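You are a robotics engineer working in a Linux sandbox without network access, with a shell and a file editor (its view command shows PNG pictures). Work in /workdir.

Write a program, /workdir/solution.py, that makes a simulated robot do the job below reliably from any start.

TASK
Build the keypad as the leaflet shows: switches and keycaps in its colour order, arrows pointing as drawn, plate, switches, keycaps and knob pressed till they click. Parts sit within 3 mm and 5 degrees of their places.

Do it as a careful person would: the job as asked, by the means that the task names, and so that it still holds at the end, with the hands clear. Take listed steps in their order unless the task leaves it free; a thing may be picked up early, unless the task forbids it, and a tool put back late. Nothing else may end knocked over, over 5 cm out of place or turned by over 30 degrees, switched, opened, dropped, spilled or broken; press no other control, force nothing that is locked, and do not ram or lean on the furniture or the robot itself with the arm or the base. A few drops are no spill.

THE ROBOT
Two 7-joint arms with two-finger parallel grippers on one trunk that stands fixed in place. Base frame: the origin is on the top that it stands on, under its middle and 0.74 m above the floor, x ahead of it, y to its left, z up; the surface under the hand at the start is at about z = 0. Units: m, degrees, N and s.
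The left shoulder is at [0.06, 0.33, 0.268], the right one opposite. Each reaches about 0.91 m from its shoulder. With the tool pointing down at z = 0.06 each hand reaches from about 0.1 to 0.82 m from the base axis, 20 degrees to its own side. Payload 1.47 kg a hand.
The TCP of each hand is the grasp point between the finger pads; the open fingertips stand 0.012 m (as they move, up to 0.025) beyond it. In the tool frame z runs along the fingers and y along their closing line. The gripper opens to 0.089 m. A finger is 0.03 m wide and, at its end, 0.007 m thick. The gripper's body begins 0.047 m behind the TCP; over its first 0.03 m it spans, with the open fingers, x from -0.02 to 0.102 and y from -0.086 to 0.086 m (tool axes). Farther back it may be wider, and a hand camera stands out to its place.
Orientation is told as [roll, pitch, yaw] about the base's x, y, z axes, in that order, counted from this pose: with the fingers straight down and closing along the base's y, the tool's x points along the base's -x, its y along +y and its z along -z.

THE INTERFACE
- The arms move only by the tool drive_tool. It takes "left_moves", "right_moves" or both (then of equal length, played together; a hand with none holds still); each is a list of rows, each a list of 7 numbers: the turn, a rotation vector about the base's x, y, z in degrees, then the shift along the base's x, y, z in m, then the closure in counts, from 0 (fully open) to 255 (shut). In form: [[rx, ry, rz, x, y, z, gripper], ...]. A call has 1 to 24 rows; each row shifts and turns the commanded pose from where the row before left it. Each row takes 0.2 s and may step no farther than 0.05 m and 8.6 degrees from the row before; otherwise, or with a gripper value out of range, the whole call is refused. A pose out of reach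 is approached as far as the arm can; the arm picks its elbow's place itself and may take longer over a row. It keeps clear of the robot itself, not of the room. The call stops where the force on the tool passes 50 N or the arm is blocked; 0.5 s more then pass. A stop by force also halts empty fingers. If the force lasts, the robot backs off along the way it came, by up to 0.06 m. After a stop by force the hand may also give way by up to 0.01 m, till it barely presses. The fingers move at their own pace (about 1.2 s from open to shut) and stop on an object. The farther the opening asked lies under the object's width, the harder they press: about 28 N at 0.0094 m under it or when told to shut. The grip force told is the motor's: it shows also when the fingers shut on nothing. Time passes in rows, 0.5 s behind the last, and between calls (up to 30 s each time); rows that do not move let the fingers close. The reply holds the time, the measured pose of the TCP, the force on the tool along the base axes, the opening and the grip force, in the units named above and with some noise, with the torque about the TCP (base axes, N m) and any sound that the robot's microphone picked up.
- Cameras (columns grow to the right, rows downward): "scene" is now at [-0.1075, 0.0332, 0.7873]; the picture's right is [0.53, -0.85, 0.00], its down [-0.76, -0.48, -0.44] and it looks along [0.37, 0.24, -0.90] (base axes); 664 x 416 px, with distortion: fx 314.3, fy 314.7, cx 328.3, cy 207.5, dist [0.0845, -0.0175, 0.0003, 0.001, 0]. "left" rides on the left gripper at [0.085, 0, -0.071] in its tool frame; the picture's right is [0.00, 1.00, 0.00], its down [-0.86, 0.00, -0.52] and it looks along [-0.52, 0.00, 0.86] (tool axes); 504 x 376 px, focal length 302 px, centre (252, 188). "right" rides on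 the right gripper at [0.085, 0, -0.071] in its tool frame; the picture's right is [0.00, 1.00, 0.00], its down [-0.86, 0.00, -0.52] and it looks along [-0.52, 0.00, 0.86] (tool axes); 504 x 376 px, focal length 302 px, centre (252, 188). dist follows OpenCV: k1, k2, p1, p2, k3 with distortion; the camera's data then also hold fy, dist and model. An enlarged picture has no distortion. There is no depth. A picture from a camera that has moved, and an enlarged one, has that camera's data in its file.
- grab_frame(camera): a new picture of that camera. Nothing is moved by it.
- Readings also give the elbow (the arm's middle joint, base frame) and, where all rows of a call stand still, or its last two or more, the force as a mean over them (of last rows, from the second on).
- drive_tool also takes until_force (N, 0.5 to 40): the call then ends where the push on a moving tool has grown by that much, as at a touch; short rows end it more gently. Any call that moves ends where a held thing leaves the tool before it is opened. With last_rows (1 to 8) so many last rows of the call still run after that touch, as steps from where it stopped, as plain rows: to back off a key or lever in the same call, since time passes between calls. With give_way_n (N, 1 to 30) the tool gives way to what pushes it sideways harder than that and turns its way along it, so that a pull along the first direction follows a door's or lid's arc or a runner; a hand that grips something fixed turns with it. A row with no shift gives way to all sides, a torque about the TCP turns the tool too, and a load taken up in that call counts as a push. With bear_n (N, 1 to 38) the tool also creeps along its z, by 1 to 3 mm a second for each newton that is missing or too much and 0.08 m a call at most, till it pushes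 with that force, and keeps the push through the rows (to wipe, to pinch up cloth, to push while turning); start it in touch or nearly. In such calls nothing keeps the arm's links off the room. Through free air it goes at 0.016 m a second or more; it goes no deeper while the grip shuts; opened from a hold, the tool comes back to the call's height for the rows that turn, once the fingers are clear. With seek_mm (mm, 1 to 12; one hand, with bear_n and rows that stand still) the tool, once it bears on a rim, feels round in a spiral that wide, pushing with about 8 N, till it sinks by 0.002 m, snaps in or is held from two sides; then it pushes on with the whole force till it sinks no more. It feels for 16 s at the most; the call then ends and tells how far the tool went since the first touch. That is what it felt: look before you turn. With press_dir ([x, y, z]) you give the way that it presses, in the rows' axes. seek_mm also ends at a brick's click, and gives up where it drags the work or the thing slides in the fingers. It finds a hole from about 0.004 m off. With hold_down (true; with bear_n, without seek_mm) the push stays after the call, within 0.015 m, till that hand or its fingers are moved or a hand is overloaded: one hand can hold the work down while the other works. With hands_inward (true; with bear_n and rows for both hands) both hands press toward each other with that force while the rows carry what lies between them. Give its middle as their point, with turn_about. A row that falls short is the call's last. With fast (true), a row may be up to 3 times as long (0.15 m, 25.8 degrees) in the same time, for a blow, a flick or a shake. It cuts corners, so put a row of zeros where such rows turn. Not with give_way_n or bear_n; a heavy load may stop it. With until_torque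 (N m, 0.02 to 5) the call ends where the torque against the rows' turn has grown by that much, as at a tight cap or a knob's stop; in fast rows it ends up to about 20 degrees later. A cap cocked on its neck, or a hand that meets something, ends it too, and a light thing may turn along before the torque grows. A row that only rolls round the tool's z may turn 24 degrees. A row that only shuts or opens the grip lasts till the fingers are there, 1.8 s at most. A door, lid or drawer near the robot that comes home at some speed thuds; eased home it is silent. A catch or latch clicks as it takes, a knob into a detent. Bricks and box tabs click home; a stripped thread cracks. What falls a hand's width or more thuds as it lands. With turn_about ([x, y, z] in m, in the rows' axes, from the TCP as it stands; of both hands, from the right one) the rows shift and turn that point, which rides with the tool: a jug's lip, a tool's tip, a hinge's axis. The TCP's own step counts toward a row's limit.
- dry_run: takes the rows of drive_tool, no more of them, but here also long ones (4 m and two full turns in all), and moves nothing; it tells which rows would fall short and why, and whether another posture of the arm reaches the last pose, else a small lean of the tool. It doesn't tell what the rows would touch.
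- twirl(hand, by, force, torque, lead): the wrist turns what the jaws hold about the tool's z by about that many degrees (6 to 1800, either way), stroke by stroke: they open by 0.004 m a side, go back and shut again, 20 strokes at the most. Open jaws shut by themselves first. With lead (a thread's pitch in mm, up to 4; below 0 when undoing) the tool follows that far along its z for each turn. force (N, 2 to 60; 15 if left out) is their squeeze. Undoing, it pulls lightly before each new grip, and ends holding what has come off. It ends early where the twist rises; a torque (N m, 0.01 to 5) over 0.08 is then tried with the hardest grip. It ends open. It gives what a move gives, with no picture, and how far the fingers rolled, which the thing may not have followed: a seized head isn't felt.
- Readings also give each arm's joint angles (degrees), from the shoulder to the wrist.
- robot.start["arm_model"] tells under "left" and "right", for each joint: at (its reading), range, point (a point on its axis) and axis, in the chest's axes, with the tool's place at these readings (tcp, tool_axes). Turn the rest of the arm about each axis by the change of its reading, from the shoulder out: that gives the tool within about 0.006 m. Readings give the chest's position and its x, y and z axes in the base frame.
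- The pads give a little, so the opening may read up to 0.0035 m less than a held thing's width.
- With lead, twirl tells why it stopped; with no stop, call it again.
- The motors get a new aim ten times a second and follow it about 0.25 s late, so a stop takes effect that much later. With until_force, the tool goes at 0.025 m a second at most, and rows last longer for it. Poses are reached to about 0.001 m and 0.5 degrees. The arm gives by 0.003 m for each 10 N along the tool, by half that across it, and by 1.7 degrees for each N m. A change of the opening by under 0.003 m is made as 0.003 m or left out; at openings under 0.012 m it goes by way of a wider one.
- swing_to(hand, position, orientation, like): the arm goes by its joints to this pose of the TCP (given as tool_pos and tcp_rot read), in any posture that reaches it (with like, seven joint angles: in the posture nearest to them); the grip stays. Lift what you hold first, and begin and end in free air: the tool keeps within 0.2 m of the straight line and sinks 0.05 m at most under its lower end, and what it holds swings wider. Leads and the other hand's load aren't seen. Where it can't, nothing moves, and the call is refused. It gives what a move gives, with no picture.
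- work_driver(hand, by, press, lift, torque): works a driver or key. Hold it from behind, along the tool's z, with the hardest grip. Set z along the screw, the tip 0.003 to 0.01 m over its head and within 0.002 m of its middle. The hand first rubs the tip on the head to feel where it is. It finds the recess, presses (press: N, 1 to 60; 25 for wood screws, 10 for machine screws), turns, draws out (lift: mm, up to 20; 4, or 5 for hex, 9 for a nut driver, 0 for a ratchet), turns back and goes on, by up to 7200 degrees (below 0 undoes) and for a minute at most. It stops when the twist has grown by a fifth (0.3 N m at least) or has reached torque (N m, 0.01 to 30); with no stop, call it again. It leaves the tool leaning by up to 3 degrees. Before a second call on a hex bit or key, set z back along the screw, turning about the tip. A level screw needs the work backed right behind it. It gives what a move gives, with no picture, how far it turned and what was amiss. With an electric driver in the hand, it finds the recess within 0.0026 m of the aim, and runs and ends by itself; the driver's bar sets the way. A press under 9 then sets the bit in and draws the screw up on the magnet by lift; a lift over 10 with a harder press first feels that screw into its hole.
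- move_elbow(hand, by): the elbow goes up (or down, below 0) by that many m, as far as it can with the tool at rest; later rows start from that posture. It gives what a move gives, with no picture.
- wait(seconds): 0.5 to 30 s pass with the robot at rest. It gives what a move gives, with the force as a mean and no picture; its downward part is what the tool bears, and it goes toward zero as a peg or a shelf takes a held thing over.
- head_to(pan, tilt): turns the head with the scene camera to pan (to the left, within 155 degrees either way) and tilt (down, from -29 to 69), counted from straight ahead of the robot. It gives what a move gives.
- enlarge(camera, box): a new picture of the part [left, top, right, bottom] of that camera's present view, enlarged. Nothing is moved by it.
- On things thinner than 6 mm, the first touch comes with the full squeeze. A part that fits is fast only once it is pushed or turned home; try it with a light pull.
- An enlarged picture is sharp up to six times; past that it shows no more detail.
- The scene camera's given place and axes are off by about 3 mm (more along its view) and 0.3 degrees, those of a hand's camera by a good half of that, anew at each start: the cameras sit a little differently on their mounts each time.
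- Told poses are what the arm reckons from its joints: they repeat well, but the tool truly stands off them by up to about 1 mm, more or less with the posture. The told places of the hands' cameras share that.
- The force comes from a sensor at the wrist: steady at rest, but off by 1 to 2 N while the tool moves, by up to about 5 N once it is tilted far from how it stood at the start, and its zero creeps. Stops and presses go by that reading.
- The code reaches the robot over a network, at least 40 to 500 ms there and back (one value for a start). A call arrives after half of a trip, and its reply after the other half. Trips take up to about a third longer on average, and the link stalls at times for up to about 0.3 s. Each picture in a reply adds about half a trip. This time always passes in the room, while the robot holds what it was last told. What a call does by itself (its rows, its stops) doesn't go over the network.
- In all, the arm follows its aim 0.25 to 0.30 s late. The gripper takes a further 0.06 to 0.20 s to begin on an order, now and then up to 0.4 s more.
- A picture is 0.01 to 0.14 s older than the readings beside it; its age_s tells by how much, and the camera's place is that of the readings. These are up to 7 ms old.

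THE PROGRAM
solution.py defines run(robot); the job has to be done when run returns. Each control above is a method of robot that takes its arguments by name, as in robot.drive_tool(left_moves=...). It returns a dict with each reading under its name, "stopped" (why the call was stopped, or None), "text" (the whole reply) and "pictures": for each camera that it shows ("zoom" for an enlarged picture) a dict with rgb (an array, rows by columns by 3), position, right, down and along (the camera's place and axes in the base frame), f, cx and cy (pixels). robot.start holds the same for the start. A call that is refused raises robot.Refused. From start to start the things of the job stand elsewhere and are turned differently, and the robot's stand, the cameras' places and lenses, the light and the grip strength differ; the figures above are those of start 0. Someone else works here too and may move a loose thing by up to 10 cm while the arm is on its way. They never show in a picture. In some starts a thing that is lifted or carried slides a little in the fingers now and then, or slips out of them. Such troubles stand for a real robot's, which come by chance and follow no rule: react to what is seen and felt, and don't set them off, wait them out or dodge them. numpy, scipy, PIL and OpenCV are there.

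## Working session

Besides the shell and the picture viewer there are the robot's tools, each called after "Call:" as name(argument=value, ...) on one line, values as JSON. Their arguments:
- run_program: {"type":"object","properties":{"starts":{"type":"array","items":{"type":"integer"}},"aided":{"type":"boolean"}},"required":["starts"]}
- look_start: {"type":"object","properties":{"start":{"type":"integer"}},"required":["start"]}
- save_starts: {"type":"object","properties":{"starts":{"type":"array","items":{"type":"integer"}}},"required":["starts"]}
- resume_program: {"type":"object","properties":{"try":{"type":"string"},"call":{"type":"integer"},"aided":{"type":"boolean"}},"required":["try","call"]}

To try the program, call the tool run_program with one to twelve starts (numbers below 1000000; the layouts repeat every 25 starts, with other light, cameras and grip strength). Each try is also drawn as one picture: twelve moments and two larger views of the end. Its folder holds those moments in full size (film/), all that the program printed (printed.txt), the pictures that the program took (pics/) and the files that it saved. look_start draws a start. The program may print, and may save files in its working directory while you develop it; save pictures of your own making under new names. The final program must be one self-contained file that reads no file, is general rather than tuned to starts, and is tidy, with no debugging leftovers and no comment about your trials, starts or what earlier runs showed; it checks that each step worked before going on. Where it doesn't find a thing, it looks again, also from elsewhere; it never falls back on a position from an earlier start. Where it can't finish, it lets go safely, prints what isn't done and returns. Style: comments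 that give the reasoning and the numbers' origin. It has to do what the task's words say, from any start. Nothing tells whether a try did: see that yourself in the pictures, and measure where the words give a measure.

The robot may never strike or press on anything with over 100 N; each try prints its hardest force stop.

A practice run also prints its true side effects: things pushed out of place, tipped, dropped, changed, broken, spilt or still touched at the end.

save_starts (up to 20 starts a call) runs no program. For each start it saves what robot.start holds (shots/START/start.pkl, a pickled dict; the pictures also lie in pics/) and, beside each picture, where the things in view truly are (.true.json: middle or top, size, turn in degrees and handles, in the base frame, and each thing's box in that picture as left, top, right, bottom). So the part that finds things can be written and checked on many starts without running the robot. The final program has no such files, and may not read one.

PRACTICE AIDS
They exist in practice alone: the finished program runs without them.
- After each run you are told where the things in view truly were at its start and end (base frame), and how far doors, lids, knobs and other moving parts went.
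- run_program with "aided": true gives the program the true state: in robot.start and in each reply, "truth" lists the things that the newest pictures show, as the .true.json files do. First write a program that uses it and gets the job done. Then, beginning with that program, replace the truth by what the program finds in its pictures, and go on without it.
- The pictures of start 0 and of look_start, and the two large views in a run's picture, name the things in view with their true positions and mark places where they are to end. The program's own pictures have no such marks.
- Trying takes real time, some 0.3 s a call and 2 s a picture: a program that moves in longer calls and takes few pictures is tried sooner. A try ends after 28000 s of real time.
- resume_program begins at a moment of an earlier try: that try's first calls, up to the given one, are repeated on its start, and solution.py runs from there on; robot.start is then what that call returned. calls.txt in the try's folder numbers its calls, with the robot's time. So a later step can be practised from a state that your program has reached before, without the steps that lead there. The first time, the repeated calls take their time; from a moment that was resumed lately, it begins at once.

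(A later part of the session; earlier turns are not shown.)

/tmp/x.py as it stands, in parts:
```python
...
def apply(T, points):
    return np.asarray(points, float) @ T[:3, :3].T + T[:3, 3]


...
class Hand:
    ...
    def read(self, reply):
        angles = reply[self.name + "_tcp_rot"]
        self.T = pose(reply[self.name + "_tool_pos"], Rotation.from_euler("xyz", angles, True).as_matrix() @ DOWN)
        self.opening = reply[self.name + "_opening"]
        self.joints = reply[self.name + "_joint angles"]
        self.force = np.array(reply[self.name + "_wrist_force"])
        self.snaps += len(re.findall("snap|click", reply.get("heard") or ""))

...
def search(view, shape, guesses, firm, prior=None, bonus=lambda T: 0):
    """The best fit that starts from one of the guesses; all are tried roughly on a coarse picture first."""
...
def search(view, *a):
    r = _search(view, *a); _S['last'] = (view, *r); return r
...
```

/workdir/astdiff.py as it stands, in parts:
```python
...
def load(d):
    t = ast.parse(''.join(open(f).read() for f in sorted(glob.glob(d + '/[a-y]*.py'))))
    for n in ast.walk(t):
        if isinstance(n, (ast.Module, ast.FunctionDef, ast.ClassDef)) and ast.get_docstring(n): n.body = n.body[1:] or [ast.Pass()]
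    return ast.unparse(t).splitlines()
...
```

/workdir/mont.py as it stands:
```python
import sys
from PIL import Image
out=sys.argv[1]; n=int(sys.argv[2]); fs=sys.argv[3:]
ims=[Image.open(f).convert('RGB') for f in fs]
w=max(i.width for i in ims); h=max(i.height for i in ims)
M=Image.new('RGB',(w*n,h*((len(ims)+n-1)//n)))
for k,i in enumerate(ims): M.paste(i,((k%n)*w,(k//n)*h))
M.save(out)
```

```bash
cd /workdir && cat > j4.py <<'EOF'
import glob,re
import numpy as np
rows=[]
for f in sorted(glob.glob('runs/0[5-7]*_start*/log.txt')):
    L=open(f,errors='ignore').read().split('\n')
    for i,l in enumerate(L):
        m=re.search(r'grasp G\(fine=(\w+).*world \(([-\d.]+),([-\d.]+),([-\d.]+) y([-\d.]+) t([-\d.]+)\) j \[(.*)\]',l)
        if not m: continue
        j=eval('['+m[7]+']'); r=np.hypot(float(m[2])-60,float(m[3])-330)
        nxt=' '.join(L[i+1:i+3]); res='met' if 'met something' in nxt else 'ok'
        if res=='met': res+='(force)' if 'stopped:' in nxt else '(silent)'
        rows.append((j[3],r,180-float(m[6]),j[2],res,f[5:17],m[1]))
print(len(rows))
for x in sorted(rows):
    if x[0]>178.6 or x[4]!='ok': print('j4 %.1f r %.0f tilt %.0f j3 %.0f %s %s %s'%x)
EOF
python3 j4.py | awk '{printf "%s | ", $0} NR%2==0{print ""}'; python3 - <<'EOF'
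import pickle,numpy as np
from scipy.spatial.transform import Rotation as R
m=pickle.load(open('/workdir/shots/5/start.pkl','rb'))['arm_model']['left']
p=np.array(m['point']);a=np.array(m['axis'])
for j4 in (170,175,178,180,181):
    q=R.from_rotvec(a[3]/np.linalg.norm(a[3])*np.radians(j4-m['at'][3])).apply(p[5]-p[3])+p[3]
    print(j4,np.linalg.norm(q-p[1]))
EOF
```

```text
957 | j4 168.4 r 267 tilt 0 j3 19 met(force) 056_start100 True | 
j4 170.7 r 153 tilt 19 j3 5 met(force) 056_start110 False | j4 176.2 r 100 tilt 27 j3 30 met(silent) 056_start83/ False | 
j4 177.1 r 218 tilt 0 j3 24 met(force) 072_start127 False | j4 177.3 r 252 tilt 19 j3 -9 met(force) 067_start67/ False | 
j4 178.7 r 203 tilt 0 j3 -26 ok 053_start56/ True | j4 178.7 r 211 tilt 0 j3 23 ok 072_start127 False | 
j4 178.8 r 210 tilt 0 j3 13 ok 054_start86/ True | j4 178.8 r 212 tilt 0 j3 9 ok 072_start130 True | 
j4 178.9 r 211 tilt 0 j3 -1 ok 053_start55/ True | j4 179.0 r 210 tilt 0 j3 -11 ok 053_start61/ True | 
j4 179.0 r 211 tilt 0 j3 -10 ok 056_start105 True | j4 179.1 r 206 tilt 0 j3 24 ok 066_start21/ False | 
j4 179.1 r 211 tilt 0 j3 -2 ok 054_start80/ True | j4 179.2 r 208 tilt 0 j3 12 ok 053_start61/ True | 
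j4 179.2 r 208 tilt 0 j3 6 ok 054_start86/ True | j4 179.3 r 202 tilt 0 j3 -17 ok 056_start106 True | 
j4 179.4 r 202 tilt 0 j3 -11 ok 054_start81/ True | j4 179.4 r 204 tilt 0 j3 -24 ok 056_start102 True | 
j4 179.4 r 209 tilt 0 j3 6 ok 065_start44/ True | j4 179.5 r 242 tilt 10 j3 -2 ok 067_start72/ False | 
j4 179.5 r 291 tilt 23 j3 -5 ok 067_start62/ False | j4 179.6 r 206 tilt 0 j3 8 ok 053_start56/ True | 
j4 179.7 r 206 tilt 0 j3 8 ok 054_start81/ True | j4 179.7 r 245 tilt 10 j3 24 ok 067_start67/ False | 
j4 179.8 r 207 tilt 0 j3 7 ok 056_start106 True | j4 179.9 r 201 tilt 0 j3 -17 ok 056_start104 True | 
j4 179.9 r 244 tilt 10 j3 1 ok 061_start46/ False | j4 179.9 r 254 tilt 10 j3 27 ok 061_start46/ False | 
j4 179.9 r 257 tilt 10 j3 -17 ok 067_start70/ False | j4 180.1 r 191 tilt 0 j3 -44 ok 067_start67/ False | 
j4 180.1 r 200 tilt 0 j3 26 ok 065_start40/ True | j4 180.2 r 200 tilt 0 j3 -26 ok 056_start104 True | 
j4 180.5 r 241 tilt 10 j3 -1 ok 067_start72/ False | j4 180.6 r 240 tilt 10 j3 -2 ok 067_start67/ False | 
j4 180.7 r 199 tilt 0 j3 -16 ok 054_start79/ True | j4 180.7 r 200 tilt 0 j3 18 ok 067_start67/ True | 
j4 180.7 r 200 tilt 0 j3 -16 ok 061_start23/ True | j4 180.8 r 185 tilt 0 j3 -43 ok 065_start41/ True | 
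j4 180.8 r 189 tilt 0 j3 -35 ok 053_start56/ True | j4 180.8 r 199 tilt 0 j3 -15 ok 053_start54/ True | 
j4 180.8 r 200 tilt 0 j3 -14 ok 061_start48/ True | j4 180.8 r 243 tilt 19 j3 10 ok 065_start47/ False | 
j4 180.8 r 248 tilt 10 j3 24 ok 067_start72/ False | j4 180.8 r 258 tilt 19 j3 -1 ok 061_start21/ False | 
j4 180.9 r 190 tilt 0 j3 -32 ok 056_start106 True | j4 180.9 r 197 tilt 0 j3 15 ok 061_start21/ True | 
j4 180.9 r 198 tilt 0 j3 23 met(silent) 072_start127 True | j4 181.0 r 184 tilt 0 j3 -44 ok 067_start72/ True | 
j4 181.0 r 184 tilt 0 j3 -44 ok 067_start72/ True | j4 181.0 r 197 tilt 0 j3 11 met(silent) 066_start21/ True | 
j4 181.0 r 198 tilt 0 j3 -20 ok 065_start40/ True | j4 181.0 r 200 tilt 0 j3 -12 ok 067_start65/ True | 
j4 181.1 r 186 tilt 0 j3 -41 ok 065_start43/ True | j4 181.1 r 193 tilt 0 j3 22 met(silent) 067_start67/ True | 
j4 181.1 r 196 tilt 0 j3 -14 ok 065_start42/ True | j4 181.1 r 198 tilt 0 j3 -14 ok 067_start65/ True | 
j4 181.1 r 200 tilt 0 j3 12 ok 065_start42/ True | j4 181.1 r 248 tilt 19 j3 -3 ok 061_start46/ False | 
j4 181.2 r 184 tilt 0 j3 -44 ok 065_start47/ True | j4 181.2 r 187 tilt 0 j3 -38 ok 056_start101 True | 
j4 181.3 r 190 tilt 0 j3 -32 ok 054_start81/ True | j4 181.3 r 197 tilt 0 j3 -5 ok 065_start41/ True | 
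170 0.1907652845483174
175 0.16480748792596442
178 0.14931338974560507
180 0.13906043793171977
181 0.13396731078705298
```

```bash
cd /workdir && d=runs/071_start127; awk '{print $1,$2,$4}' $d/calls.txt | awk '$1>=75 && $1<=330 && $3!="dry_run" {printf "%s@%d%s ", $1,$2, ($3=="drive_tool"?"":substr($3,1,1))}'; echo; ls $d/pics | grep png | sort -V | awk -F_ '$1>=80 && $1<=330' | sed 's/.png//' | tr '\n' ' '
```

```text
76@131 77@131e 78@132e 79@134 80@134e 81@135 82@137 83@138 85@139 86@140 87@140e 88@141e 90@145 91@146 92@146e 94@147 95@152 96@153 97@155 99@159 100@159e 101@160e 102@162 103@162e 104@163 105@167 106@168 107@169 108@171 109@171 110@174 111@176 112@177 113@178 114@179 115@181 116@182 117@183 118@185 120@186 121@187 122@187e 123@188e 125@192 126@193 127@193e 129@195 130@200 131@201 132@203 134@207 135@207e 136@208e 137@210 138@210e 139@212 140@214 141@216 142@218 143@219 144@232 145@233 146@234 147@236 148@237 149@238 150@239 151@241 152@243 153@244 154@245 155@247 156@248 157@249 158@250 159@252 160@253 161@254 162@256 163@257 164@258 165@260 166@261 167@262 168@263 169@265 170@266 171@267 172@269 173@270 174@271 175@273 176@275 178@277 179@278 180@278 181@279e 182@279e 184@281 186@283 187@284 188@286 189@287 190@289 191@290 192@292 193@293 194@294 195@295 196@297 197@298 198@299 199@301 200@302 201@303 202@305 203@306 204@307 205@308 206@310 207@311 208@312 209@314 210@315 211@316 212@317 213@319 214@320 215@323 217@324 218@325 219@326 220@326e 221@327e 222@328 223@330 224@331 225@333 226@334 227@335 228@337 229@338 230@339 231@341 232@342 233@343 234@344 235@346 236@347 237@348 238@350 239@351 240@352 241@353 242@355 243@356 244@357 245@359 246@360 247@361 248@363 249@364 250@367 252@368 253@369 254@370 255@370e 256@370e 258@373 259@374 260@374e 262@378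 263@383 264@384 265@386 267@392 268@393 269@393e 270@394e 271@395 272@396e 273@397 274@399 275@400 276@401 277@403 278@404 279@405 280@407 281@408 282@409 283@411 284@412 285@413 287@414 288@415 289@415e 290@416e 292@420 293@421 294@421e 296@426 297@430 298@432 299@433 301@437 302@437e 303@438e 304@439 305@440e 306@441 307@443 308@445 309@446 310@447 311@448 312@450 313@451 314@453 315@454 316@455 317@456 319@458 320@458 321@459e 322@460e 324@464 325@465 326@465e 328@470 329@474 330@476 
081_zoom 086_zoom 096_zoom 097_zoom 099_zoom 107_zoom 108_zoom 113_zoom 122_zoom 123_zoom 126_zoom 147_zoom 148_zoom 153_zoom 162_zoom 163_zoom 165_zoom 213_zoom 214_zoom 255_zoom 256_zoom 292_zoom 293_zoom 297_zoom 307_zoom 308_zoom 310_zoom 328_zoom 329_zoom 
```

```bash
cd /workdir && cat > solution.py <<'EOF'
def run(robot):
    s = robot.start
    print({k: v for k, v in s.items() if k in ('stopped', 'heard', 'left_tool_pos', 'left_opening', 'left_wrist_force')})
    print(s.get('text', '')[:900])
    t = robot.grab_frame(camera='left').get('truth', [])
    print([(e['name'], e['centre'], e['yaw'], e.get('tilt')) for e in t if e['name'] in ('red key switch', 'switch plate', 'keypad board')])
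EOF
python3 mont.py v.png 3 runs/071_start127/pics/{162,163,165,213,214,329}_zoom.png
```

```text
(no output)
```

Call:
resume_program(try="071_start127", call=144, aided=true)

```text
start 127: the program ran to its end; ended at 233 s after 1 calls; force stops 0; side effects: wkp switch0 is still touched; picture: runs/074_start127/film.png
truly, at the start (base frame, m): keypad case middle [0.203, 0.164, 0.01], turned 5.0 degrees; keypad board middle [0.112, -0.052, 0.017], turned -121.0 degrees; switch plate middle [0.217, 0.027, 0.017], turned -96.0 degrees; red key switch middle [0.372, 0.222, 0.008], turned 153.0 degrees; blue key switch middle [0.325, 0.253, 0.008], turned -65.0 degrees; brown key switch middle [0.345, 0.421, 0.014], turned 9.0 degrees; yellow key switch middle [0.259, 0.396, 0.014], turned -66.0 degrees; green keycap middle [0.332, 0.33, 0.012], turned 116.0 degrees; orange keycap middle [0.058, 0.13, 0.006], turned 57.0 degrees; purple keycap middle [0.306, 0.149, 0.006], turned 79.0 degrees; teal keycap middle [0.277, 0.472, 0.006], turned 95.0 degrees; volume knob middle [0.107, 0.203, 0.008], turned -78.0 degrees; switch holder middle [0.248, 0.359, 0.003], turned -88.0 degrees; leaflet middle [0.499, 0.188, 0.133], turned -90.0 degrees; phone case pack middle [0.698, -0.034, 0.248], turned -90.0 degrees; plate holder middle [0.217, 0.027, 0.007], turned -96.0 degrees
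truly, at the end (base frame, m): keypad case middle [0.204, 0.162, 0.01], turned 7.0 degrees; keypad board middle [0.204, 0.162, 0.022], turned 7.0 degrees; switch plate middle [0.204, 0.162, 0.019], turned 7.0 degrees; red key switch middle [0.159, 0.156, 0.026], turned -84.0 degrees; orange keycap middle [0.058, 0.13, 0.006], turned 57.0 degrees; purple keycap middle [0.306, 0.149, 0.006], turned 79.0 degrees; volume knob middle [0.107, 0.203, 0.008], turned -78.0 degrees; plate holder middle [0.217, 0.027, 0.007], turned -96.0 degrees; switch holder middle [0.248, 0.359, 0.003], turned -88.0 degrees; clear dome middle [0.295, -0.503, 0.026], turned -90.0 degrees; leaflet middle [0.499, 0.188, 0.133], turned -90.0 degrees; leaflet middle [0.499, -0.4, 0.133], turned -90.0 degrees; camera parts holder middle [0.23, -0.545, 0.003], turned -90.0 degrees; scrap tray middle [0.26, -0.19, 0.013], turned -90.0 degrees; new lens middle [0.15, -0.23, 0.012], turned -90.0 degrees; card reader pack middle [0.689, -0.494, 0.248], turned -90.0 degrees
{'stopped': None, 'left_tool_pos': [0.1648, 0.1568, 0.0489], 'left_wrist_force': [-1.4, 3.7, 1.6], 'left_opening': 0.0145}
t: 232.4
left_tool_pos: [0.1648, 0.1568, 0.0489]
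left_tcp_rot: [0.0, -0.5, -174.0]
left_wrist_force: [-1.4, 3.7, 1.6]
left_mean force: [-1.26, 2.98, 1.68]
left_moment: [0.11, 0.03, 0.01]
left_opening: 0.0145
left_gripper_force: 28.0
left_joint angles: [41.1, -37.8, 29.0, 180.6, 30.0, 37.6, 46.1]
left_elbow: [-0.065, 0.4051, 0.528]
left hand out of reach, approached as far as the arm can: row 1, 2 (row 1: the arm would meet the robot's body; short by 0.0 m and 0.0 degrees)
right_tool_pos: [0.2999, -0.4997, 0.3395]
right_tcp_rot: [0.0, 0.1, -82.6]
right_wrist_force: [0.2, 0.1, 0.1]
right_mean force: [0.13, 0.09, 0.1]
right_moment: [-0.02, 0.01, 0.0]
right_opening: 0.0887
right_gripper_force: 0.1
right_joint angles: [0.7, -40.7, -24.1, 129.8, -15.4, 88.5, -115.0]
right_elbow: [-0.095, -0.353, 0.5211]
left joints allow a turn about the tool's z of: [220.0, -150.0]
chest position: [0.0001, -0
[('keypad board', [0.204, 0.162, 0.022], 7.0, 0), ('switch plate', [0.204, 0.162, 0.019], 7.0, 0), ('red key switch', [0.159, 0.156, 0.026], -84.0, 0)]
```

View /workdir/v.png

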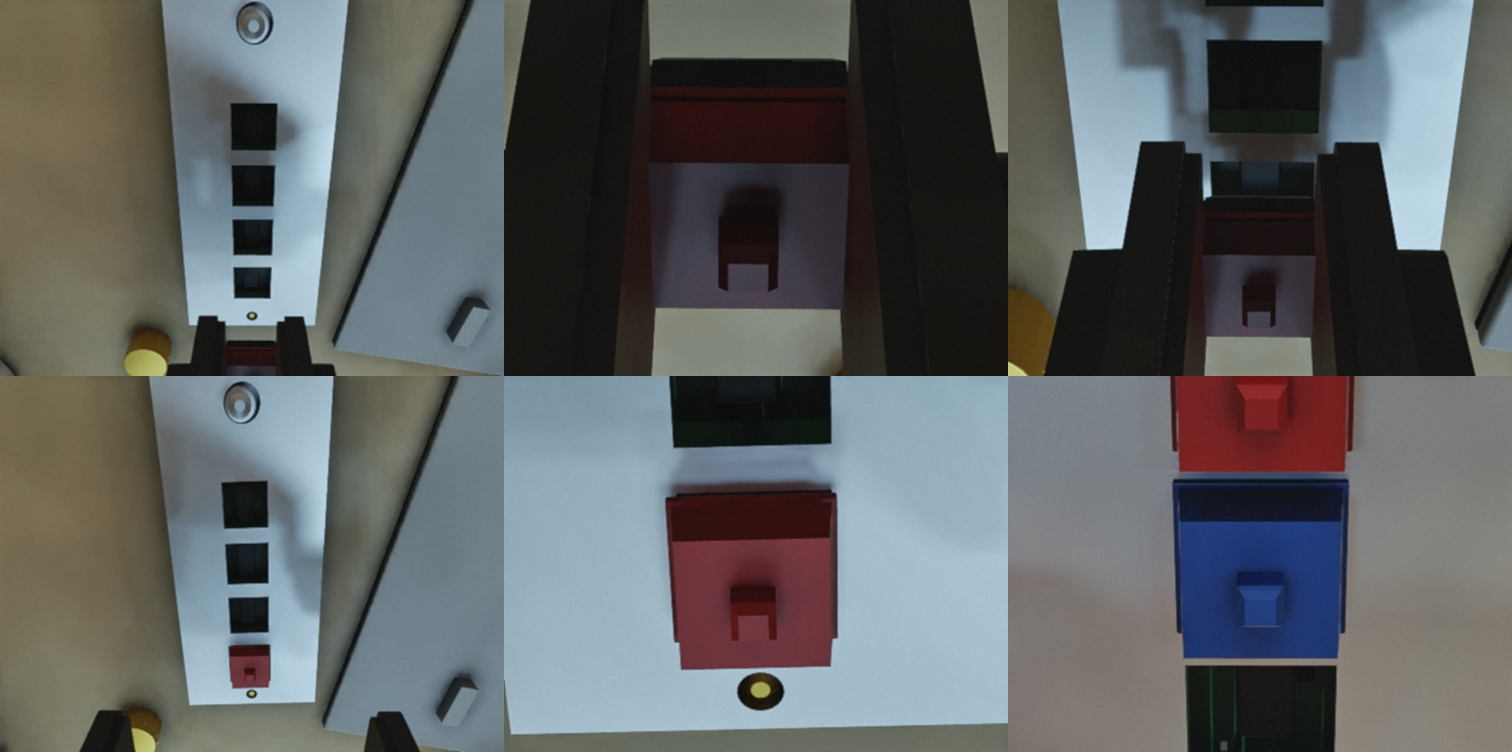

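```bash
cd /workdir && cp final_068.py solution.py && md5sum solution.py && wc -l src/*.py && cat mk.sh && cat src/a_head.py src/b_geom.py
```

```text
b9058394a33ab1155d553f7b753aef9b  solution.py
    19 src/a_head.py
   217 src/b_geom.py
   103 src/c_parts.py
    70 src/d_fit.py
   223 src/e_hand.py
   304 src/f_sight.py
   198 src/g_room.py
   873 src/h_job.py
  2007 total
#!/bin/bash
cd /workdir
if [ "$1" = final ]; then cat src/[a-y]*.py > solution.py; else cat src/[a-y]*.py ex/harness.py $1 > solution.py; fi
python3 -m py_compile solution.py && wc -l solution.py
"""Build the four-key keypad of the leaflet: board, plate, four switches, four keycaps, knob.

The left hand does the work with its own camera. It looks over the table from above, tells each part by its colour
and by fitting its known shape to enlarged pictures, and measures part and seat again in one view before putting it
in. A part counts as built in when it has clicked and is seen in its place. Whatever lies awkwardly, has been moved
or has fallen is found again and set down in a free place from where it can be taken properly.
"""

import math
import re
from collections import namedtuple
from itertools import chain, islice, product, tee, zip_longest

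import cv2
import numpy as np
from scipy import ndimage
from scipy.spatial.transform import Rotation

MM = 0.001


# ---------------------------------------------------------------------------
# Rigid poses (4 x 4 matrices) and pictures
# ---------------------------------------------------------------------------

def pose(position=(0, 0, 0), rotation=None):
    T = np.eye(4)
    T[:3, 3] = position
    if rotation is not None:
        T[:3, :3] = rotation
    return T


def turn(vector):
    """Rotation matrix of a rotation vector in degrees."""
    return cv2.Rodrigues(np.radians(np.asarray(vector, float)))[0]


def flat(x, y, z, yaw):
    return pose((x, y, z), turn((0, 0, yaw)))


def inverse(T):
    return pose(-T[:3, :3].T @ T[:3, 3], T[:3, :3].T)


def apply(T, points):
    return np.asarray(points, float) @ T[:3, :3].T + T[:3, 3]


def yaw_of(T):
    return math.degrees(math.atan2(T[1, 0] - T[0, 1], T[0, 0] + T[1, 1]))


def tilt_of(T):
    """Angle between the z axis of T and the vertical, up or down."""
    return math.degrees(math.acos(min(1.0, abs(T[2, 2]))))


def rotation_between(A, B):
    """Rotation vector (degrees, outer frame) that takes the axes of A to those of B."""
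    return Rotation.from_matrix(B[:3, :3] @ A[:3, :3].T).as_rotvec(degrees=True)


def is_near(A, B, millimetres, degrees, any_yaw=False):
    angles = rotation_between(A, B)[:2 if any_yaw else 3]
    return np.linalg.norm(A[:3, 3] - B[:3, 3]) < millimetres * MM and np.linalg.norm(angles) < degrees


def wrap(angle, period=360.0):
    return (angle + period / 2) % period - period / 2


def camera_pose(picture):
    axes = np.array([picture["right"], picture["down"], picture["along"]], float).T
    u, _, vt = np.linalg.svd(axes)
    return pose(picture["position"], u @ vt)


class View:
    """A picture without distortion and the pose of its camera."""

    def __init__(self, picture, camera=None):
        self.rgb = np.ascontiguousarray(picture["rgb"])
        self.T = camera_pose(picture) if camera is None else camera
        self.eye = self.T[:3, 3]
        self.f = float(picture["f"])
        # The principal point is told from the picture's corner, array indices count from a pixel's middle.
        self.centre = np.array([picture["cx"], picture["cy"]], float) - 0.5
        self.size = np.array(self.rgb.shape[1::-1])
        self.blockers = []
        self._smooth = {}

    def project(self, points):
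        d = (np.asarray(points, float) - self.eye) @ self.T[:3, :3]
        return d[..., :2] / np.maximum(d[..., 2:], 1e-4) * self.f + self.centre

    def rays(self, pixels):
        xy = (np.asarray(pixels, float) - self.centre) / self.f
        return np.concatenate([xy, np.ones_like(xy[..., :1])], -1) @ self.T[:3, :3].T

    def on_plane(self, pixels, z):
        d = self.rays(pixels)
        return self.eye + d * (z - self.eye[2]) / np.minimum(d[..., 2:], -1e-4)

    def scale(self, point):
        """Pixels per metre at a point."""
        return self.f / max(1e-3, (np.asarray(point) - self.eye) @ self.T[:3, 2])

    def inside(self, pixels, margin=0):
        return np.all((pixels >= margin) & (pixels <= self.size - 1 - margin), -1)

    def reduced(self, factor):
        """The same view with a whole number of pixels merged into one."""
        width, height = self.size // factor
        rgb = cv2.resize(self.rgb[:height * factor, :width * factor], (width, height), interpolation=cv2.INTER_AREA)
        cx, cy = (self.centre + 0.5) / factor
        view = View(dict(rgb=rgb, f=self.f / factor, cx=cx, cy=cy), self.T)
        view.blockers = self.blockers
        return view

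    def colours(self, points):
        """The colours at which points (rows x columns x 3) appear, and which of them are in plain sight."""
        pixels = self.project(points).astype(np.float32)
        clear = np.ones(self.rgb.shape[:2], np.uint8)
        for solid, _ in self.blockers:
            cv2.fillConvexPoly(clear, cv2.convexHull(self.project(solid.corners).astype(np.int32)), 0)
        clear = cv2.erode(clear, np.ones((5, 5), np.uint8))
        rgb = cv2.remap(self.smooth(0.7), pixels, None, cv2.INTER_LINEAR)
        return rgb, cv2.remap(clear, pixels, None, cv2.INTER_NEAREST) > 0

    def smooth(self, sigma):
        if sigma not in self._smooth:
            self._smooth[sigma] = cv2.GaussianBlur(self.rgb.astype(np.float32), (0, 0), sigma)
        return self._smooth[sigma]


# ---------------------------------------------------------------------------
# Shapes: convex solids that hide things, and edges that are looked for
# ---------------------------------------------------------------------------

def rect(width, depth, z, x=0.0, y=0.0):
    """Corners (anticlockwise, m) of a level rectangle given in mm."""
    return np.array([[x + i * width / 2, y + j * depth / 2, z] for i, j in ((1, -1), (1, 1), (-1, 1), (-1, -1))]) * MM


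def ring(diameter, z, x=0.0, y=0.0, sides=24):
    a = np.arange(sides) * 2 * np.pi / sides
    return np.stack([x + diameter / 2 * np.cos(a), y + diameter / 2 * np.sin(a), np.full(sides, z)], 1) * MM


class Solid:
    """The convex body between two like polygons."""

    def __init__(self, low, high):
        self.low, self.high = low, high
        self.corners = np.vstack([low, high])
        sides = np.cross(np.roll(low, -1, 0) - low, high - low)
        top = np.cross(high[1] - high[0], high[2] - high[1])
        normals = np.vstack([sides, top, -top])
        self.normals = normals / np.linalg.norm(normals, axis=1, keepdims=True)
        self.offsets = np.sum(self.normals * np.vstack([low, high[0], low[0]]), 1)

    def moved(self, T):
        return Solid(apply(T, self.low), apply(T, self.high))

    def hides(self, eye, points, margin=0.0):
        """Which points lie behind the solid, grown by margin, as seen from eye."""
        room = self.offsets + margin - self.normals @ eye
        speed = (points - eye) @ self.normals.T
        t = room / np.where(np.abs(speed) < 1e-12, 1e-12, speed)
        enter = np.where(speed < 0, t, -np.inf).max(1)
        leave = np.where(speed >= 0, t, np.inf).min(1)
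        return (enter < leave) & (enter < 1) & (leave > 0)


class Shape:
    """A part as solids and edges. An edge with a side is expected brighter (+1) or darker (-1) on its left."""

    def __init__(self):
        self.solids, self.rounds, self.edges = [], [], []

    def line(self, a, b, weight=1.0, side=0):
        self.edges.append(np.r_[a, b, weight, side])
        return self

    def loop(self, corners, weight=1.0, side=0):
        for a, b in zip(corners, np.roll(corners, -1, 0)):
            self.line(a, b, weight, side)
        return self

    def body(self, low, high, foot=1.0, top=1.0, upright=1.0):
        """Add a solid; the three weights tell how far its lower, upper and upright edges are trusted."""
        solid = Solid(low, high)
        self.solids.append(solid)
        if foot:
            self.loop(low, foot)
        if top:
            self.loop(high, top)
        if upright and len(low) > 8:
            self.rounds.append((solid, upright))
        elif upright:
            for a, b in zip(low, high):
                self.line(a, b, upright)
        return self

    def add(self, other, T, weight=1.0):
        """Mount another shape at pose T; with weight 0 it only hides things."""
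        self.solids += [s.moved(T) for s in other.solids]
        if weight:
            self.rounds += [(s.moved(T), w * weight) for s, w in other.rounds]
            self.edges += [np.r_[apply(T, e[:3]), apply(T, e[3:6]), e[6] * weight, e[7]] for e in other.edges]
        return self

    def corners(self):
        return np.vstack([s.corners for s in self.solids])

    def samples(self, eye, spacing):
        """Points on the edges that can be seen from eye, with their directions, weights and sides."""
        edges = list(self.edges)
        for solid, weight in self.rounds:
            front = solid.normals[:-2] @ eye > solid.offsets[:-2]
            edges += [np.r_[solid.low[i], solid.high[i], weight, 0] for i in np.flatnonzero(front != np.roll(front, 1))]
        edges = np.array(edges)
        along = edges[:, 3:6] - edges[:, :3]
        length = np.linalg.norm(along, axis=1)
        count = np.maximum(1, np.round(length / spacing)).astype(int)
        index = np.repeat(np.arange(len(edges)), count)
        share = (np.arange(len(index)) - np.repeat(np.cumsum(count) - count, count) + 0.5) / count[index]
        points = edges[index, :3] + along[index] * share[:, None]
        seen = np.ones(len(points), bool)
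        for solid in self.solids:
            seen &= ~solid.hides(eye, points, -0.02 * MM)
        index = index[seen]
        weight = edges[index, 6] * np.minimum(1, length[index] / count[index] / spacing)
        return points[seen], along[index] / length[index, None], weight, edges[index, 7]
```

```bash
cd /workdir && cat src/e_hand.py
```

```text
# ---------------------------------------------------------------------------
# One arm with its gripper and camera
# ---------------------------------------------------------------------------

DOWN = np.diag([-1.0, 1.0, -1.0])  # the tool's axes at roll = pitch = yaw = 0
FULL_OPENING = 0.0888
PICTURE = np.array([504, 376])
WRIST = pose((0, 0, -0.247))  # where the last joints meet, in the tool frame


def tool_pose(x, y, z, yaw, lean=0.0):
    """A tool that points down; a positive lean tips it about the closing line so that the camera's side rises."""
    return pose((x, y, z), turn((0, 0, yaw)) @ turn((0, lean, 0)) @ DOWN)


def raised(T, height):
    return pose((0, 0, height)) @ T


def tip_reach(opening):
    """How far the fingertips stand beyond the TCP: they swing on links 55 mm long, from 12 mm open to 24 mm shut."""
    return math.sqrt(0.055 ** 2 - (0.0355 - (FULL_OPENING - opening) / 2) ** 2) - 0.030


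def finger_marks():
    """Edges of the fully open fingers in the tool frame (mm), with the side on which the brighter table lies."""
    shape = Shape()
    for hand in (1, -1):
        for a, b, side in (((-10, 44.4, 11), (10, 44.4, 11), 1), ((15, 52.14, -4), (15, 52.14, 7), -1),
                           ((14.95, 46.6, 11.2), (14.95, 50.6, 11.2), 1), ((-14.28, 44.4, -8), (-14.28, 44.4, 5), 1)):
            shape.line(np.multiply(a, (MM, hand * MM, MM)), np.multiply(b, (MM, hand * MM, MM)), 1, side * hand)
    return shape


def row_between(A, B):
    return np.r_[rotation_between(A, B), B[:3, 3] - A[:3, 3]]


def stepped(T, row):
    return pose(T[:3, 3] + row[3:], turn(row[:3]) @ T[:3, :3])


class Hand:
    """T is the measured pose of the tool, aim the commanded one, which rows are counted from."""

    def __init__(self, robot, name):
        self.robot, self.name = robot, name
        self.base = np.array(robot.start["arm_model"][name]["point"][0][:2])
        self.counts = 0
        self.snaps = 0
        self.read(robot.start)
        self.aim = self.T
        picture = robot.start["pictures"][name]
        self.focal = float(picture["f"])
        self.mount = self.told_mount = inverse(self.T) @ camera_pose(picture)
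        self.mount_quality = 0.65  # a fit has to show more than one finger's edges to replace the told mount

    def read(self, reply):
        angles = reply[self.name + "_tcp_rot"]
        self.T = pose(reply[self.name + "_tool_pos"], Rotation.from_euler("xyz", angles, True).as_matrix() @ DOWN)
        self.opening = reply[self.name + "_opening"]
        self.joints = reply[self.name + "_joint angles"]
        self.force = np.array(reply[self.name + "_wrist_force"])
        self.snaps += len(re.findall("snap|click", reply.get("heard") or ""))

    def drive(self, rows, loaded=False, **options):
        """Play rows and tell whether all were reached; loaded says that the arm is meant to be bent by a push."""
        for first in range(0, len(rows), 24):
            chunk = rows[first:first + 24]
            moves = [[*map(float, row), self.counts] for row in chunk]
            reply = self.robot.drive_tool(**{self.name + "_moves": moves}, **options)
            self.read(reply)
            if reply["stopped"] or any("out of reach" in key for key in reply):
                self.aim = self.T
                return False
            for row in chunk:
                self.aim = stepped(self.aim, row)
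            if not loaded:
                # Each stop scatters by 0.3 mm about the aim, so the aim is known best as a running mean.
                error = row_between(self.aim, self.T)
                astray = np.linalg.norm(error[3:]) > 2 * MM or np.linalg.norm(error[:3]) > 1.5
                self.aim = self.T if astray else stepped(self.aim, 0.3 * error)
        return True

    def move(self, *poses, step=0.012, **options):
        """Go through poses on straight lines, in rows of at most step metres and 8 degrees; True if it got there."""
        for _ in range(3):
            rows = []
            for A, B in zip((self.aim, *poses), poses):
                row = row_between(A, B)
                count = max(1, math.ceil(np.linalg.norm(row[:3]) / 8), math.ceil(np.linalg.norm(row[3:]) / step))
                rows += [row / count] * count
            if not self.drive(rows, **options):
                return False
            if is_near(self.aim, poses[-1], 1.5, 1.5):
                return True
            # Next to a joint's end the arm can stay behind without saying so.
            poses = poses[-1:]
        return False

    def lower(self, T, force):
        """Go slowly to T; True if something was touched on the way."""
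        return not self.move(T, step=2.5 * MM, until_force=force)

    def wiggle(self, degrees):
        """Bear lightly on what is held and turn it to and fro, so that its chamfer draws it in."""
        self.drive([np.r_[0, 0, sign * degrees, 0, 0, 0] for sign in (1, -1, -1, 1) * 2], bear_n=9)
        self.aim = self.T

    def seek(self):
        """Bear lightly on a rim and feel round for the hole; tell whether the tool sank."""
        height = self.T[2, 3]
        self.drive([np.zeros(6)] * 2, bear_n=8, seek_mm=3)
        self.aim = self.T
        return self.T[2, 3] < height - 0.7 * MM

    def rise(self, height):
        return self.move(raised(self.aim, height))

    def set_opening(self, opening):
        self.counts = round(255 * (1 - opening / FULL_OPENING))

    def grip(self, opening):
        self.set_opening(opening)
        self.drive([np.zeros(6)])

    def can_follow(self, poses):
        """Ask the robot whether the arm gets through these poses without meeting a joint's end or itself."""
        if len(poses) > 24:
            poses = [poses[round(i)] for i in np.linspace(0, len(poses) - 3, 22)] + poses[-2:]
        moves = [[*map(float, row_between(A, B)), self.counts] for A, B in zip((self.aim, *poses), poses)]
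        try:
            reply = self.robot.dry_run(**{self.name + "_moves": moves})
        except self.robot.Refused:
            return False
        return not any("would fall short" in key for key in reply)

    def polar(self, T):
        """Radius, bearing and height of tool poses about the arm's own axis, and the tool's yaw less that bearing."""
        x, y = T[..., 0, 3] - self.base[0], T[..., 1, 3] - self.base[1]
        bearing = np.degrees(np.arctan2(y, x))
        yaw = np.degrees(np.arctan2(-T[..., 1, 0] - T[..., 0, 1], T[..., 1, 1] - T[..., 0, 0]))
        return np.stack([np.hypot(x, y), bearing, T[..., 2, 3], (yaw - bearing) % 360], -1)

    def arc(self, A, B):
        """Poses from A to B round the arm's own axis, so that the last joint never passes its end."""
        ends = self.polar(np.array([A, B]))
        tilts = [rotation_between(pose(rotation=DOWN), flat(0, 0, 0, -e[1] - e[3]) @ T) for e, T in zip(ends, (A, B))]
        radius, bearing, height, twist = ends[1] - ends[0]
        length = np.linalg.norm([radius, math.radians(bearing) * ends[:, 0].max(), height])
        angle = np.linalg.norm([bearing + twist, *(tilts[1] - tilts[0])])
        count = math.ceil(max(length / 0.03, angle / 7.5, abs(twist) / 12, 1e-3))
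        poses = []
        for share in np.arange(1, count + 1) / count:
            radius, bearing, height, twist = ends[0] + share * (ends[1] - ends[0])
            place = flat(*self.base, height, bearing) @ flat(radius, 0, 0, twist)
            poses.append(place @ pose(rotation=turn(tilts[0] + share * (tilts[1] - tilts[0])) @ DOWN))
        return poses

    def reaches(self, poses):
        """A quick first test: the last joint stays 22 degrees from its end, and the wrist within the arm's range."""
        wrist = self.polar(poses @ WRIST)
        twists = np.abs(np.stack([wrist[..., 3], self.polar(poses)[..., 3]]) - 180).max(0)
        return (twists < 158) & (wrist[..., 0] > 0.183) & (wrist[..., 0] < 0.68)

    def upright_elbow(self):
        """The elbow drifts sideways over many moves and uses up the last joint's range; put it back on top."""
        _, bearing, _, twist = self.polar(self.T @ WRIST)
        like = [-bearing, self.joints[1], 0, self.joints[3], 0, self.joints[5], twist - 180]
        angles = Rotation.from_matrix(self.T[:3, :3] @ DOWN).as_euler("xyz", True)
        try:
            self.read(self.robot.swing_to(hand=self.name, position=self.T[:3, 3].tolist(), orientation=angles.tolist(),
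                                          like=[float(angle) for angle in like]))
        except self.robot.Refused:
            return
        self.aim = self.T

    def fingers(self, T, opening):
        """The fingers as solids with a margin, for telling what they hide."""
        tip, gap = tip_reach(opening) / MM + 0.5, opening / MM / 2
        solids = []
        for side in (1, -1):
            finger = rect(30, 13, tip - 45, 0, side * (gap + 6.5)), rect(30, 8, tip, 0, side * (gap + 4))
            links = rect(24, 40, tip - 75, 0, side * (gap + 23)), rect(24, 16, tip - 28, 0, side * (gap + 11))
            solids += [Solid(*finger), Solid(*links)]
        return [(solid.moved(T), 0.3 * MM) for solid in solids]

    def picture(self, box=None):
        if box is None:
            picture = self.robot.grab_frame(camera=self.name)["pictures"][self.name]
        else:
            picture = self.robot.enlarge(camera=self.name, box=[round(float(v)) for v in box])["pictures"]["zoom"]
        # The picture tells the pose to more places than the readings do.
        self.T = camera_pose(picture) @ inverse(self.told_mount)
        view = View(picture, self.T @ self.mount)
        view.blockers = self.fingers(self.T, self.opening)
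        return view

    def pixels(self, T, points):
        """Where points would lie in the plain picture with the tool at T."""
        d = apply(inverse(T @ self.mount), points)
        return d[..., :2] / np.maximum(d[..., 2:], 1e-3) * self.focal + PICTURE / 2

    def look(self, points, margin=1.3):
        """A picture enlarged round the points, by six times at most."""
        pixels = np.clip(self.pixels(self.T, points), 0, PICTURE)
        low, high = pixels.min(0), pixels.max(0)
        half = PICTURE / 2 * np.clip(np.max((high - low) / PICTURE) * margin, 1 / 6, 1)
        middle = np.clip((low + high) / 2, half, PICTURE - half)
        return self.picture((*(middle - half), *(middle + half)))

    def calibrate(self):
        """Find how the camera sits on its mount from the open fingers. The picture that shows them best counts."""
        view = self.picture((72, 110, 432, 376))
        view.blockers = []
        # It may sit several mm off in any direction, and one fit bridges only 2 mm.
        guesses = [self.T @ pose(np.multiply(offset, MM)) for offset in product((-4, 0, 4), (-5, -2, 0, 2, 5), (-3, 3))]
        fits = [fit(view, finger_marks(), T, (4, 4, 4, 0.02, 0.02, 0.02), (14, 10, 6, 4, 3), self.T) for T in guesses]
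        seen, quality = max(fits, key=lambda found: found[1])
        if quality > self.mount_quality:
            self.mount, self.mount_quality = inverse(seen) @ self.T @ self.mount, quality
```

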